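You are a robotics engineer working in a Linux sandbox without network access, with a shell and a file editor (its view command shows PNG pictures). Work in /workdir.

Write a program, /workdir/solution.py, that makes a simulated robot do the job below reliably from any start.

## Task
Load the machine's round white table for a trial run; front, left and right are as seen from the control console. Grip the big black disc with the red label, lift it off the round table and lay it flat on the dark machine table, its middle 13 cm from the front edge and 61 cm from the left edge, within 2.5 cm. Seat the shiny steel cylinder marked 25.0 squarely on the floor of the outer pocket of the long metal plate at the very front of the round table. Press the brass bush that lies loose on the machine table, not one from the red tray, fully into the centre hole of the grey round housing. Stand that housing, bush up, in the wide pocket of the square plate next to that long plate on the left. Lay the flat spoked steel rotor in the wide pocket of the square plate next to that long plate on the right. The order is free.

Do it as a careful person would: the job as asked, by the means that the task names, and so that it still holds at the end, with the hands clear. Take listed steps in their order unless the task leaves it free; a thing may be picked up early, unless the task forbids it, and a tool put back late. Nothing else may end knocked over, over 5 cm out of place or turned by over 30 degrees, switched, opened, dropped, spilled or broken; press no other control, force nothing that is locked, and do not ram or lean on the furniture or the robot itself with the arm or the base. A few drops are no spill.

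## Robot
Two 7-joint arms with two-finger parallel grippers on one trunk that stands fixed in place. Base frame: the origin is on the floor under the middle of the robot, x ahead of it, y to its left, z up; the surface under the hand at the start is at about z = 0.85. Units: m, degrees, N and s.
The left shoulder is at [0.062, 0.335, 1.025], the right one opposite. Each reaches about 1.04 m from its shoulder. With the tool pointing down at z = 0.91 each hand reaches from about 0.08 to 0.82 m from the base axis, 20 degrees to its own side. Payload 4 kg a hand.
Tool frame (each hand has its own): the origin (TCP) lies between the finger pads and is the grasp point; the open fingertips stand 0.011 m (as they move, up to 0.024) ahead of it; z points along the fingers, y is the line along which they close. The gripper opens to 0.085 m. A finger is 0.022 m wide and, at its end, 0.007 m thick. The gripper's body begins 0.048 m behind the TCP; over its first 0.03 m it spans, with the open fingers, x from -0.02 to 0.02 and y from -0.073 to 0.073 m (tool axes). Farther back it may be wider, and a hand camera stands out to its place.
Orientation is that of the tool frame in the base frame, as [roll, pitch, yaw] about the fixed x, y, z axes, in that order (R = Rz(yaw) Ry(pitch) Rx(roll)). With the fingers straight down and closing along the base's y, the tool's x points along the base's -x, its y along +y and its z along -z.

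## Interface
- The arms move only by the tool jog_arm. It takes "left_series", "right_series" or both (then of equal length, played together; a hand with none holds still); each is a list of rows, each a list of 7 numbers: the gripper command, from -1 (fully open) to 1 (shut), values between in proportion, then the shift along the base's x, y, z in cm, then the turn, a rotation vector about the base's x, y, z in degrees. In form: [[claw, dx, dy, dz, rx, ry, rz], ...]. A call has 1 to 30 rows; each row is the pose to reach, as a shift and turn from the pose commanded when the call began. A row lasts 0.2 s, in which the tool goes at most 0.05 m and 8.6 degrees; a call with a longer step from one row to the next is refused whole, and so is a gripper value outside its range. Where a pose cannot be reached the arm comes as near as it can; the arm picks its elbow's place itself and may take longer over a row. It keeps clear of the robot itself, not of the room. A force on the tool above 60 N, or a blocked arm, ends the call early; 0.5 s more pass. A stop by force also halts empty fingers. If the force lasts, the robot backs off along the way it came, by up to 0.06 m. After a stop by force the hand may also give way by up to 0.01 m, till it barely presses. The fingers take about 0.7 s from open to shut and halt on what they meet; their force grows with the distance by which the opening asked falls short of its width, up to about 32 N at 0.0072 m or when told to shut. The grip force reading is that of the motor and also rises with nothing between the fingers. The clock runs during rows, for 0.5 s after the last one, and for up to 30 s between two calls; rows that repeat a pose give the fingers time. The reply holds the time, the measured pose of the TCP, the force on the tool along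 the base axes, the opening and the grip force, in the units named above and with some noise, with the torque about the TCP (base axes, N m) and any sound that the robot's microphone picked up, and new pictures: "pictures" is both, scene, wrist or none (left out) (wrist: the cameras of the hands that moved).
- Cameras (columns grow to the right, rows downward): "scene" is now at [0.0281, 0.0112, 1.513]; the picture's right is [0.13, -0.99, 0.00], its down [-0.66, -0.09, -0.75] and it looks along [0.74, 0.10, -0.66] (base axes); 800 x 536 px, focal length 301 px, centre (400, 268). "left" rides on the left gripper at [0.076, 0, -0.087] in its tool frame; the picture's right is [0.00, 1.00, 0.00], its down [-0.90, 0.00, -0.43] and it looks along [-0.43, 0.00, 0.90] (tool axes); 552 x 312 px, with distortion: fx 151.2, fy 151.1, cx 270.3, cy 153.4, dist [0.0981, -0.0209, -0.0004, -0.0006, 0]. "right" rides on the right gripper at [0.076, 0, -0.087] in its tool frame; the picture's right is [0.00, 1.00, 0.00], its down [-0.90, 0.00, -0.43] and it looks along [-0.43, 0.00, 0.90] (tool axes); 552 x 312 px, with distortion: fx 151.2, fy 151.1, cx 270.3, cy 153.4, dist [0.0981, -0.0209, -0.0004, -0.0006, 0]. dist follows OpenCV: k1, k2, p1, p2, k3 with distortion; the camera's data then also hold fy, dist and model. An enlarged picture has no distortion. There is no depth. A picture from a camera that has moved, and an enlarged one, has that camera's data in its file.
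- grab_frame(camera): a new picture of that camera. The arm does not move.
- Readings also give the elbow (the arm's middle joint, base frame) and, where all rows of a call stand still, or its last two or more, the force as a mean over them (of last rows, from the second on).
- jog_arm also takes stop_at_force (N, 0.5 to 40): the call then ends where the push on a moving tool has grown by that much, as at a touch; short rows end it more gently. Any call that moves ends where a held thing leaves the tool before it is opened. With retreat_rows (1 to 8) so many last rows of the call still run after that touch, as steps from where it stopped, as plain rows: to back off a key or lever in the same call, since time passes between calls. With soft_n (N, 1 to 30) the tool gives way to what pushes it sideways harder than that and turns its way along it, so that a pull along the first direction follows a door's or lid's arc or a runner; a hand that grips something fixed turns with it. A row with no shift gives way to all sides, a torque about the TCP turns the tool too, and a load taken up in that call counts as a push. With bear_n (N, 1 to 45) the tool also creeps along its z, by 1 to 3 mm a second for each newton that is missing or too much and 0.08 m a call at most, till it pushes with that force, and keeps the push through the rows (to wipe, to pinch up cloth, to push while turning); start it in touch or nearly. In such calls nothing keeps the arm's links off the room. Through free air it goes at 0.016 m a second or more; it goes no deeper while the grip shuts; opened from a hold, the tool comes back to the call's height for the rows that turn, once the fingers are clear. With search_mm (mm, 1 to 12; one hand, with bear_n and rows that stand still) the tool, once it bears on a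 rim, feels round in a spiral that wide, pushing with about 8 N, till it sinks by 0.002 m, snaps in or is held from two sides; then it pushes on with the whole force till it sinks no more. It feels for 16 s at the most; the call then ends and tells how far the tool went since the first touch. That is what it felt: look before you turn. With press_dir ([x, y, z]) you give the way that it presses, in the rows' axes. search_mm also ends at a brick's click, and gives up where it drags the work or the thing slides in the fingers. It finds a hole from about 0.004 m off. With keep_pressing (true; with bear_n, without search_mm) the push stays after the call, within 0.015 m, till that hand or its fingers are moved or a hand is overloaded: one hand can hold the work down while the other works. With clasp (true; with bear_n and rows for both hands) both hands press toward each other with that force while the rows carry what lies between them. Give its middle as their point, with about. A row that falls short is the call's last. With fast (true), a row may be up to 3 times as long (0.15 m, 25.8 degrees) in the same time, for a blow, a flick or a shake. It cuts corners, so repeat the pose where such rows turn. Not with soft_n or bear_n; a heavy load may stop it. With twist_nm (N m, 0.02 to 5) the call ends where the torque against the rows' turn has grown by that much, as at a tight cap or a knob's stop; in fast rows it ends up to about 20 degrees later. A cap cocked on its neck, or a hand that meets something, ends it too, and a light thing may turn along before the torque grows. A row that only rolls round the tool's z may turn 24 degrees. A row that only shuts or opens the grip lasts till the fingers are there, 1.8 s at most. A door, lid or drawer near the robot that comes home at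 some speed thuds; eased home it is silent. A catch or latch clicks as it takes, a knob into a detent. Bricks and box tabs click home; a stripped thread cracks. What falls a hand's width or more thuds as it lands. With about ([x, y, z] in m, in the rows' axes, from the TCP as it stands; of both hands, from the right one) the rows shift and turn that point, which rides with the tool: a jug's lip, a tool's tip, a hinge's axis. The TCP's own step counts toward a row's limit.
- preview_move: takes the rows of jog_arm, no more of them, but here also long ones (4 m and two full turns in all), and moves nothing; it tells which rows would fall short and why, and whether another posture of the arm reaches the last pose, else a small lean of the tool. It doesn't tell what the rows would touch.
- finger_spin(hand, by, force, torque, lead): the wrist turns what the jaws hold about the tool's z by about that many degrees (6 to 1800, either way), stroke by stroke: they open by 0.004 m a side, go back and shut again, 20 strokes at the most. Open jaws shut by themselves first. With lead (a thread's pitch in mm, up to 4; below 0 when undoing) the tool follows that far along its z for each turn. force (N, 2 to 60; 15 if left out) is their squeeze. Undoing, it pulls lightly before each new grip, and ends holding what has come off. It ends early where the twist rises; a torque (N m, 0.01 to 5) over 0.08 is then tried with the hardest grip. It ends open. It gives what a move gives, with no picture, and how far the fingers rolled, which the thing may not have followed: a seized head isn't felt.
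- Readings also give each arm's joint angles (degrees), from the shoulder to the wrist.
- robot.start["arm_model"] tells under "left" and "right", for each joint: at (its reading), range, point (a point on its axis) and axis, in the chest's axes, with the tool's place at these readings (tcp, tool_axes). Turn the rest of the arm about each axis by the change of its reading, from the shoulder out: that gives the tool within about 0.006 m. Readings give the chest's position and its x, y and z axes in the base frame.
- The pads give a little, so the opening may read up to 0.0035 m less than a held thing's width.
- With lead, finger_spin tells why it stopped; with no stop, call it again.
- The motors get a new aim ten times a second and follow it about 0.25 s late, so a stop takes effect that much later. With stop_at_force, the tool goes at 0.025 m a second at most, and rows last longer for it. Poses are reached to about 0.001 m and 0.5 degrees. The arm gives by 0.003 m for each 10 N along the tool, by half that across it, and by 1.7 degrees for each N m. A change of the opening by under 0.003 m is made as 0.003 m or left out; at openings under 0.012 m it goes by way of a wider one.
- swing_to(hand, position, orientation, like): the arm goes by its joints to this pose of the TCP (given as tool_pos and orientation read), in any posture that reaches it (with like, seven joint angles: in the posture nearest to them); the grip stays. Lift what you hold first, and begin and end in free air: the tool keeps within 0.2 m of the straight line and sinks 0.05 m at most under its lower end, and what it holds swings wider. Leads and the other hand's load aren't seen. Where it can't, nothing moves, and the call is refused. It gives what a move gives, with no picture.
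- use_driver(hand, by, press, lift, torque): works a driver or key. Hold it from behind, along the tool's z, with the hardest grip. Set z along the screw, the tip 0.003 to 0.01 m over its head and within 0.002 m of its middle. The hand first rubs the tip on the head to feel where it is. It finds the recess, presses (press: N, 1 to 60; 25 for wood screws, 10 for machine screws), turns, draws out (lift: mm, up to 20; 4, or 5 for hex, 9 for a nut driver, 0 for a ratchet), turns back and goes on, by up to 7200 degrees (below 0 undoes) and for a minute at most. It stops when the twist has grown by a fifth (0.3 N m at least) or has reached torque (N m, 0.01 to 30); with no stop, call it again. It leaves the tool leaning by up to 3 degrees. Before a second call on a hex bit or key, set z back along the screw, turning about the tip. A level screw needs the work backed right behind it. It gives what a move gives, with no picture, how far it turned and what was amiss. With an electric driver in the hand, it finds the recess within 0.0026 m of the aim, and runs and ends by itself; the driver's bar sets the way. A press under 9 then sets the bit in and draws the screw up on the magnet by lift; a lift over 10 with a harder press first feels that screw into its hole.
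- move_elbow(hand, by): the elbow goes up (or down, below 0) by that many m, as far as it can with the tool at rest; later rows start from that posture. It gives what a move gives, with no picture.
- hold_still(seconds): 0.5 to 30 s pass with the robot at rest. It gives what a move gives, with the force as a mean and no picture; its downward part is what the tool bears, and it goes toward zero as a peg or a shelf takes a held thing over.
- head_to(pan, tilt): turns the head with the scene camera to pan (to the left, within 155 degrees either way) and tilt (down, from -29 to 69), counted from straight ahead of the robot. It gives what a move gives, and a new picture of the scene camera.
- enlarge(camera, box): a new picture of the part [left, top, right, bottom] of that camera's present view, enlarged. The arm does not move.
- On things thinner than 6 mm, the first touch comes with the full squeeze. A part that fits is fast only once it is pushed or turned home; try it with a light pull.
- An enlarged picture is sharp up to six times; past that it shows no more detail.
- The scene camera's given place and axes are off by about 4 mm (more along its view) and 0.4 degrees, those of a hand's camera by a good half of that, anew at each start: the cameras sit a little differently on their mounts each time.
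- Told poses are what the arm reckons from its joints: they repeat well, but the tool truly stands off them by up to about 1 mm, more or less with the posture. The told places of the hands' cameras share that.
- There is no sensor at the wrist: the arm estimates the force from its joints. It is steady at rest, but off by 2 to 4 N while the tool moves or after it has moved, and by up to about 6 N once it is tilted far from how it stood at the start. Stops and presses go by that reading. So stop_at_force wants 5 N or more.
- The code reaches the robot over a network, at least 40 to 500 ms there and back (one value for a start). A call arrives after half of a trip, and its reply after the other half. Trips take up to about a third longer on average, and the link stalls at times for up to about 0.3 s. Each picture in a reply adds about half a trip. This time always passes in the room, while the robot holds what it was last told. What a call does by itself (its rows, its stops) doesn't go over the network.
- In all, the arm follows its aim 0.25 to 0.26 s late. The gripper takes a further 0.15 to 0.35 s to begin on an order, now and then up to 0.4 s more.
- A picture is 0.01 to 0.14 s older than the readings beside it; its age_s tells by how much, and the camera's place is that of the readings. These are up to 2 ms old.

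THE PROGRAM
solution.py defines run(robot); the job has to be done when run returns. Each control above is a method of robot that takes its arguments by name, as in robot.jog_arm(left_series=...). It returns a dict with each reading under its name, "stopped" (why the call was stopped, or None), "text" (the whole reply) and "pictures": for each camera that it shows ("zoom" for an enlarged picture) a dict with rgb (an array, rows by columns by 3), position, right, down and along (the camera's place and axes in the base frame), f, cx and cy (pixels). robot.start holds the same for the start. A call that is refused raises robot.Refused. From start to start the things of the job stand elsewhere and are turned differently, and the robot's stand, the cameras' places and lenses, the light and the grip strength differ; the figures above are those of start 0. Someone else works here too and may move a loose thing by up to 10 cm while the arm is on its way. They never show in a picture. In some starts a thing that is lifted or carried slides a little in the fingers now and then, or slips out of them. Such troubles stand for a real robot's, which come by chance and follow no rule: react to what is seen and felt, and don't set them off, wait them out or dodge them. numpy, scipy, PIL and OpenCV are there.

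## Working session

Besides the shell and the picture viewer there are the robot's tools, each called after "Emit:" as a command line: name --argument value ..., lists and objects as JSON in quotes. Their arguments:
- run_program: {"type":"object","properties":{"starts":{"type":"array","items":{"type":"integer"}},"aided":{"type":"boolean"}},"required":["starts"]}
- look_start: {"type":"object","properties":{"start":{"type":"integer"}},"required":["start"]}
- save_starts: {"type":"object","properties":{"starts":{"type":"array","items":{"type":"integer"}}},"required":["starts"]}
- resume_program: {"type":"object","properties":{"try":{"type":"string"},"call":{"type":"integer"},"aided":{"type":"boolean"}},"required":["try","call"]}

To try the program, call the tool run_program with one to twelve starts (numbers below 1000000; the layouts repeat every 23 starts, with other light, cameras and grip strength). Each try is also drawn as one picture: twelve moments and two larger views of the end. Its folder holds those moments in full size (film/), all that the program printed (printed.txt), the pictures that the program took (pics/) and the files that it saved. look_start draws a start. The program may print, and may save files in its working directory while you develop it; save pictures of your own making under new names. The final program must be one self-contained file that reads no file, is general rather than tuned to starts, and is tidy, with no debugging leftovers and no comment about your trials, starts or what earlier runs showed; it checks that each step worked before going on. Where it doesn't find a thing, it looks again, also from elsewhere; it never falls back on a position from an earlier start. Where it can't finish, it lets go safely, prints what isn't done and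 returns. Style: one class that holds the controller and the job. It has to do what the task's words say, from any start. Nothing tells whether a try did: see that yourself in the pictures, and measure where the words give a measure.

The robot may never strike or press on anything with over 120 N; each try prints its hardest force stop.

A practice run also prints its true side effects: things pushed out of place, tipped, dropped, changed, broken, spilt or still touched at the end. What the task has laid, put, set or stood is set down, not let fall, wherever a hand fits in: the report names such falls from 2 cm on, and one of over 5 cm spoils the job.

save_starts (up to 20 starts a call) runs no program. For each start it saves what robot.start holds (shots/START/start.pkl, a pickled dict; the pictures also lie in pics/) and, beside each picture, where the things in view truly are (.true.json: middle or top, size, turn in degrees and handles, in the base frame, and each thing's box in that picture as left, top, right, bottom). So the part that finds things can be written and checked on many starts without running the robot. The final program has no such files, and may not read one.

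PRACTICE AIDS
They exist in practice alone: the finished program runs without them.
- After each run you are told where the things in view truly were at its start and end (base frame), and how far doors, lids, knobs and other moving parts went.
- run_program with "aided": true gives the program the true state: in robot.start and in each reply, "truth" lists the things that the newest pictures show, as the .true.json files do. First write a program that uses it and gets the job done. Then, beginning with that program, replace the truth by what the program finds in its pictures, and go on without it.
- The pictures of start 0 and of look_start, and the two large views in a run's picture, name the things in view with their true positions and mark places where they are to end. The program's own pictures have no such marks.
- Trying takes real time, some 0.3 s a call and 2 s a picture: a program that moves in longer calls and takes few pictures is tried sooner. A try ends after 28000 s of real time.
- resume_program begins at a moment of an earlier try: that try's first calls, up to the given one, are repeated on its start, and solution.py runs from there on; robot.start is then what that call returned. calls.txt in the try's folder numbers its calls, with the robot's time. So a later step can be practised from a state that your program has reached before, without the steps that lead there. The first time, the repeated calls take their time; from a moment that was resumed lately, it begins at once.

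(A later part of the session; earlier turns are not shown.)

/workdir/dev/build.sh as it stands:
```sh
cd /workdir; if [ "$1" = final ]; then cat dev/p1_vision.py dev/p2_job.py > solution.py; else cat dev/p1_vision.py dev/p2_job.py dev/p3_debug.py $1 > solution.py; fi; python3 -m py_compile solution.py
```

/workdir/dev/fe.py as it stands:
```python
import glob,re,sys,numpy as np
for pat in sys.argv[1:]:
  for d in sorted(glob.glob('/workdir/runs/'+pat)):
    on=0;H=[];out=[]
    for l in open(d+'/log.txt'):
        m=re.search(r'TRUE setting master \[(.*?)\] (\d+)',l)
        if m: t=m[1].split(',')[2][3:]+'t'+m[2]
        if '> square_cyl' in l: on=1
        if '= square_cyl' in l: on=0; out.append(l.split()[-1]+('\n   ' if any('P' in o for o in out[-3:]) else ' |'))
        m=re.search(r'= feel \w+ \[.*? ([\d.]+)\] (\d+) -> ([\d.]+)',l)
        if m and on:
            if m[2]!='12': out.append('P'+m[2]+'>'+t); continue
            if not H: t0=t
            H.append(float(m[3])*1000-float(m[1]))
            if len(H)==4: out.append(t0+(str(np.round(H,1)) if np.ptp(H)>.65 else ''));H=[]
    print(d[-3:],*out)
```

Emit:
run_program --starts '[202,118]' --aided true

```text
start 202: the program crashed; ended at 546 s after 258 calls; force stops 0; side effects: master is still touched; picture: runs/033_start202/film.png
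truly, at the start (base frame, m): disc middle [0.73, -0.085, 0.967], turned -90.0 degrees; machine table front top [0.348, -0.09, 0.85], turned -90.0 degrees; setting master middle [0.261, -0.029, 0.862], turned 57.0 degrees; first housing nest top [0.682, -0.05, 0.93], turned 180.0 degrees; tall housing middle [0.458, -0.075, 0.865], turned -59.0 degrees; sixth wide nest top [0.71, 0.089, 0.929], turned 150.0 degrees; rotor middle [0.288, -0.183, 0.856], turned -161.0 degrees; first wide nest top [0.71, -0.188, 0.929], turned -150.0 degrees; index button middle [0.556, -0.25, 0.911], slid to -0.0 (shut 0.0, open 0.005); brass bush middle [0.4, -0.19, 0.856], turned -90.0 degrees; ram button middle [0.556, -0.305, 0.911], slid to -0.0 (shut 0.0, open 0.005); gauge button middle [0.556, -0.36, 0.911], slid to -0.0 (shut 0.0, open 0.005); cycle button middle [0.556, -0.415, 0.911], slid to -0.0 (shut 0.0, open 0.005); reset button middle [0.556, -0.47, 0.911], slid to -0.0 (shut 0.0, open 0.005); emergency stop middle [0.556, -0.535, 0.932], slid to 0.0 (shut 0.0, open 0.008); housing middle [0.816, 0.182, 0.943], turned -52.0 degrees
truly, at the end (base frame, m): disc middle [0.35, 0.209, 0.878], turned -91.0 degrees; machine table front top [0.348, -0.09, 0.85], turned -90.0 degrees; setting master middle [0.68, -0.052, 0.951], turned 55.0 degrees; first housing nest top [0.682, -0.05, 0.93], turned 180.0 degrees; tall housing middle [0.458, -0.075, 0.865], turned -59.0 degrees; sixth wide nest top [0.71, 0.089, 0.929], turned 150.0 degrees; rotor middle [0.288, -0.183, 0.856], turned -161.0 degrees; first wide nest top [0.71, -0.188, 0.929], turned -150.0 degrees; index button middle [0.556, -0.25, 0.911], slid to -0.0 (shut 0.0, open 0.005); housing middle [0.816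, 0.182, 0.943], turned -52.0 degrees; round table middle [0.95, -0.05, 0.919], turned to -0.0 degrees (shut 0.0, open 360.0); ram button middle [0.556, -0.305, 0.911], slid to -0.0 (shut 0.0, open 0.005); brass bush middle [0.518, 0.549, 0.86], turned -90.0 degrees; housing middle [0.535, 0.634, 0.867], turned -6.0 degrees; brass bush middle [0.518, 0.515, 0.86], turned -90.0 degrees; housing middle [0.535, 0.695, 0.867], turned -43.0 degrees
truly, parts that move: index button slides from 0 (shut) to 5 (open) mm: -0 at the start, -0 to -0 on the way, -0 at the end; ram button slides from 0 (shut) to 5 (open) mm: -0 at the start, -0 to -0 on the way, -0 at the end; gauge button slides from 0 (shut) to 5 (open) mm: -0 at the start, -0 to -0 on the way, -0 at the end; cycle button slides from 0 (shut) to 5 (open) mm: -0 at the start, -0 to -0 on the way, -0 at the end; reset button slides from 0 (shut) to 5 (open) mm: -0 at the start, -0 to -0 on the way, -0 at the end; emergency stop slides from 0 (shut) to 8 (open) mm: 0 at the start, 0 to 0 on the way, 0 at the end; lamp switch turns from 0 (shut) to 90 (open) degrees: 90 at the start, 90 to 90 on the way, 90 at the end; near box flap turns from 0 (shut) to 175 (open) degrees: 158.1 at the start, 158.1 to 158.1 on the way, 158.1 at the end
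Traceback (most recent call last):
  File "solution.py", line 1349, in run
    try: _run(_Proxy(robot))
         ~~~~^^^^^^^^^^^^^^^
  File "solution.py", line 1288, in run
    Loader(robot).work()
    ~~~~~~~~~~~~~~~~~~^^
  File "solution.py", line 1365, in _work
    if not again(): print('FAILED', i); break
           ~~~~~^^
  File "solution.py", line 1361, in again
    s.insert(at_height(floor, PLATE_Z) + rng.uniform(0.6, 1.6) * MM * heading_vector(hd + rng.choice([0, 180]) + rng.uniform(-30, 30)))
    ~~~~~~~~^^^^^^^^^^^^^^^^^^^^^^^^^^^^^^^^^^^^^^^^^^^^^^^^^^^^^^^^^^^^^^^^^^^^^^^^^^^^^^^^^^^^^^^^^^^^^^^^^^^^^^^^^^^^^^^^^^^^^^^^^^^
  File "solution.py", line 1308, in g
    try: r = f(*a, **k)
             ~^^^^^^^^^
  File "solution.py", line 1061, in insert
    raise RuntimeError(f"the {self.held} does not go in")
RuntimeError: the cylinder does not go in

start 118: the program ran to its end; ended at 1642 s after 695 calls; force stops 0; side effects: none; picture: runs/033_start118/film.png
truly, at the start (base frame, m): disc middle [0.78, -0.135, 0.967], turned -90.0 degrees; machine table front top [0.398, -0.14, 0.85], turned -90.0 degrees; setting master middle [0.36, -0.088, 0.862], turned -55.0 degrees; first housing nest top [0.732, -0.1, 0.93], turned 180.0 degrees; tall housing middle [0.349, -0.18, 0.865], turned 65.0 degrees; sixth wide nest top [0.76, 0.038, 0.929], turned 150.0 degrees; rotor middle [0.506, -0.405, 0.856], turned 162.0 degrees; first wide nest top [0.76, -0.239, 0.929], turned -150.0 degrees; brass bush middle [0.45, -0.24, 0.856], turned -90.0 degrees; index button middle [0.606, -0.3, 0.911], slid to -0.0 (shut 0.0, open 0.005); brass bush middle [0.568, 0.431, 0.86], turned -90.0 degrees
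truly, at the end (base frame, m): disc middle [0.401, 0.159, 0.878], turned -90.0 degrees; machine table front top [0.398, -0.14, 0.85], turned -90.0 degrees; setting master middle [0.732, -0.1, 0.942], turned -67.0 degrees; first housing nest top [0.732, -0.1, 0.93], turned 180.0 degrees; tall housing middle [0.349, -0.18, 0.865], turned 65.0 degrees; sixth wide nest top [0.76, 0.038, 0.929], turned 150.0 degrees; rotor middle [0.506, -0.405, 0.856], turned 162.0 degrees; first wide nest top [0.76, -0.239, 0.929], turned -150.0 degrees; index button middle [0.606, -0.3, 0.911], slid to -0.0 (shut 0.0, open 0.005); round table middle [1.0, -0.1, 0.919], turned to -0.0 degrees (shut 0.0, open 360.0); housing middle [0.866, 0.132, 0.943], turned -52.0 degrees; ram button middle [0.606, -0.355, 0.911], slid to -0.0 (shut 0.0, open 0.005); gauge button middle [0.606, -0.41, 0.911], slid to -0.0 (shut 0.0, open 0.005); housing middle [0.585, 0.584, 0.867], turned -6.0 degrees; housing middle [0.585, 0.645, 0.867], turned -43.0 degrees; brass bush middle [0.45, -0.24, 0.856], turned -90.0 degrees
truly, parts that move: index button slides from 0 (shut) to 5 (open) mm: -0 at the start, -0 to -0 on the way, -0 at the end; emergency stop slides from 0 (shut) to 8 (open) mm: 0 at the start, 0 to 0 on the way, 0 at the end; lamp switch turns from 0 (shut) to 90 (open) degrees: 90 at the start, 90 to 90 on the way, 90 at the end; reset button slides from 0 (shut) to 5 (open) mm: -0 at the start, -0 to -0 on the way, -0 at the end; cycle button slides from 0 (shut) to 5 (open) mm: -0 at the start, -0 to -0 on the way, -0 at the end; ram button slides from 0 (shut) to 5 (open) mm: -0 at the start, -0 to -0 on the way, -0 at the end; gauge button slides from 0 (shut) to 5 (open) mm: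 -0 at the start, -0 to -0 on the way, -0 at the end; near box flap turns from 0 (shut) to 175 (open) degrees: 158.1 at the start, 158.1 to 158.1 on the way, 158.1 at the end
```

```bash
cd /workdir && cp dev/final_v1.py solution.py && python3 dev/fe.py '033*'; grep -h "'stop_at_force': 35" runs/033*/log.txt | sed 's/ \+/ /g; s/J ([^)]*)//' | cut -c1-100
```

```text
118 942t0 True | 942t0[6.4 0.3 0.2 0.3] P8>942t0 942t0 True
    942t0 True | 942t0 True | 948t14[5.3 7.9 8.8 4.7] P8>947t12 947t12[4.1 8.1 9.  5.1] P8>947t12 942t0 True
    948t14[8.4 4.  4.4 8.7] P8>948t14 942t0 True
    942t0 True | 942t0 True | 942t0 True | 946t9[2.8 0.4 0.3 0.3] P8>942t0 942t0 True
    947t11[7.2 3.8 3.7 0.4] P8>942t0 942t0 True
    942t0 True | 942t0 True | 947t12[4.4 8.2 9.1 5.1] P8>947t12 942t0 True
    942t0 True |
202 942t0 True | 942t0 True | 942t0 True | 948t13[4.9 5.8 9.6 6.6] P8>947t11 947t10[3.7 0.6 0.7 0.9] P8>942t0 942t0 True
   
 #144 jog_a r 348.0 [750.4 -93.2 980.8] (-179.4,-18.1,18.8) F (-9.2,-5,13.9) w 0.0  {'stop_at_force'
 #267 jog_a r 633.6 [716.5 -92.7 990.0] (179.9,-19.1,18.9) F (2.4,-3,11.4) w 0.0  {'stop_at_force': 
 #286 jog_a r 673.1 [710.6 -94.7 980.8] (179.9,-19.5,18.9) F (-1,-3.8,7.7) w 0.0  {'stop_at_force': 
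 #337 jog_a r 791.0 [750.6 -110.3 980.5] (179.9,-17.9,19.1) F (-1.2,-1.8,3) w 0.0  {'stop_at_force':
 #484 jog_a r 1143.6 [750.9 -92.5 980.7] (180,-18.4,18.9) F (-8.9,-4.1,12.9) w 0.0  {'stop_at_force'
 #535 jog_a r 1267.4 [741.7 -82.9 980.8] (179.1,-18.4,18.9) F (-7.1,-6.9,11.4) w 0.0  {'stop_at_forc
 #648 jog_a r 1533.6 [711.0 -94.6 980.4] (-179.5,-17.9,18.8) F (-2.5,-3.9,3) w 0.0  {'stop_at_force'
 #210 jog_a r 437.9 [668.3 -60.2 989.7] (-179.8,-19.2,23.9) F (2.4,3.2,13.6) w 0.0  {'stop_at_force'
 #229 jog_a r 474.6 [701.9 -42.6 980.9] (-180,-19.6,24) F (-8.5,-3.3,21.4) w 0.0  {'stop_at_force': 
```

```bash
cd /workdir && sh dev/build.sh final && cp solution.py dev/final_v2.py && awk 'length>120{print FILENAME": "FNR}' solution.py; grep -c "_log\|truth\|open(" solution.py; tail -4 solution.py
```

```text
0


def run(robot):
    Loader(robot).work()
```

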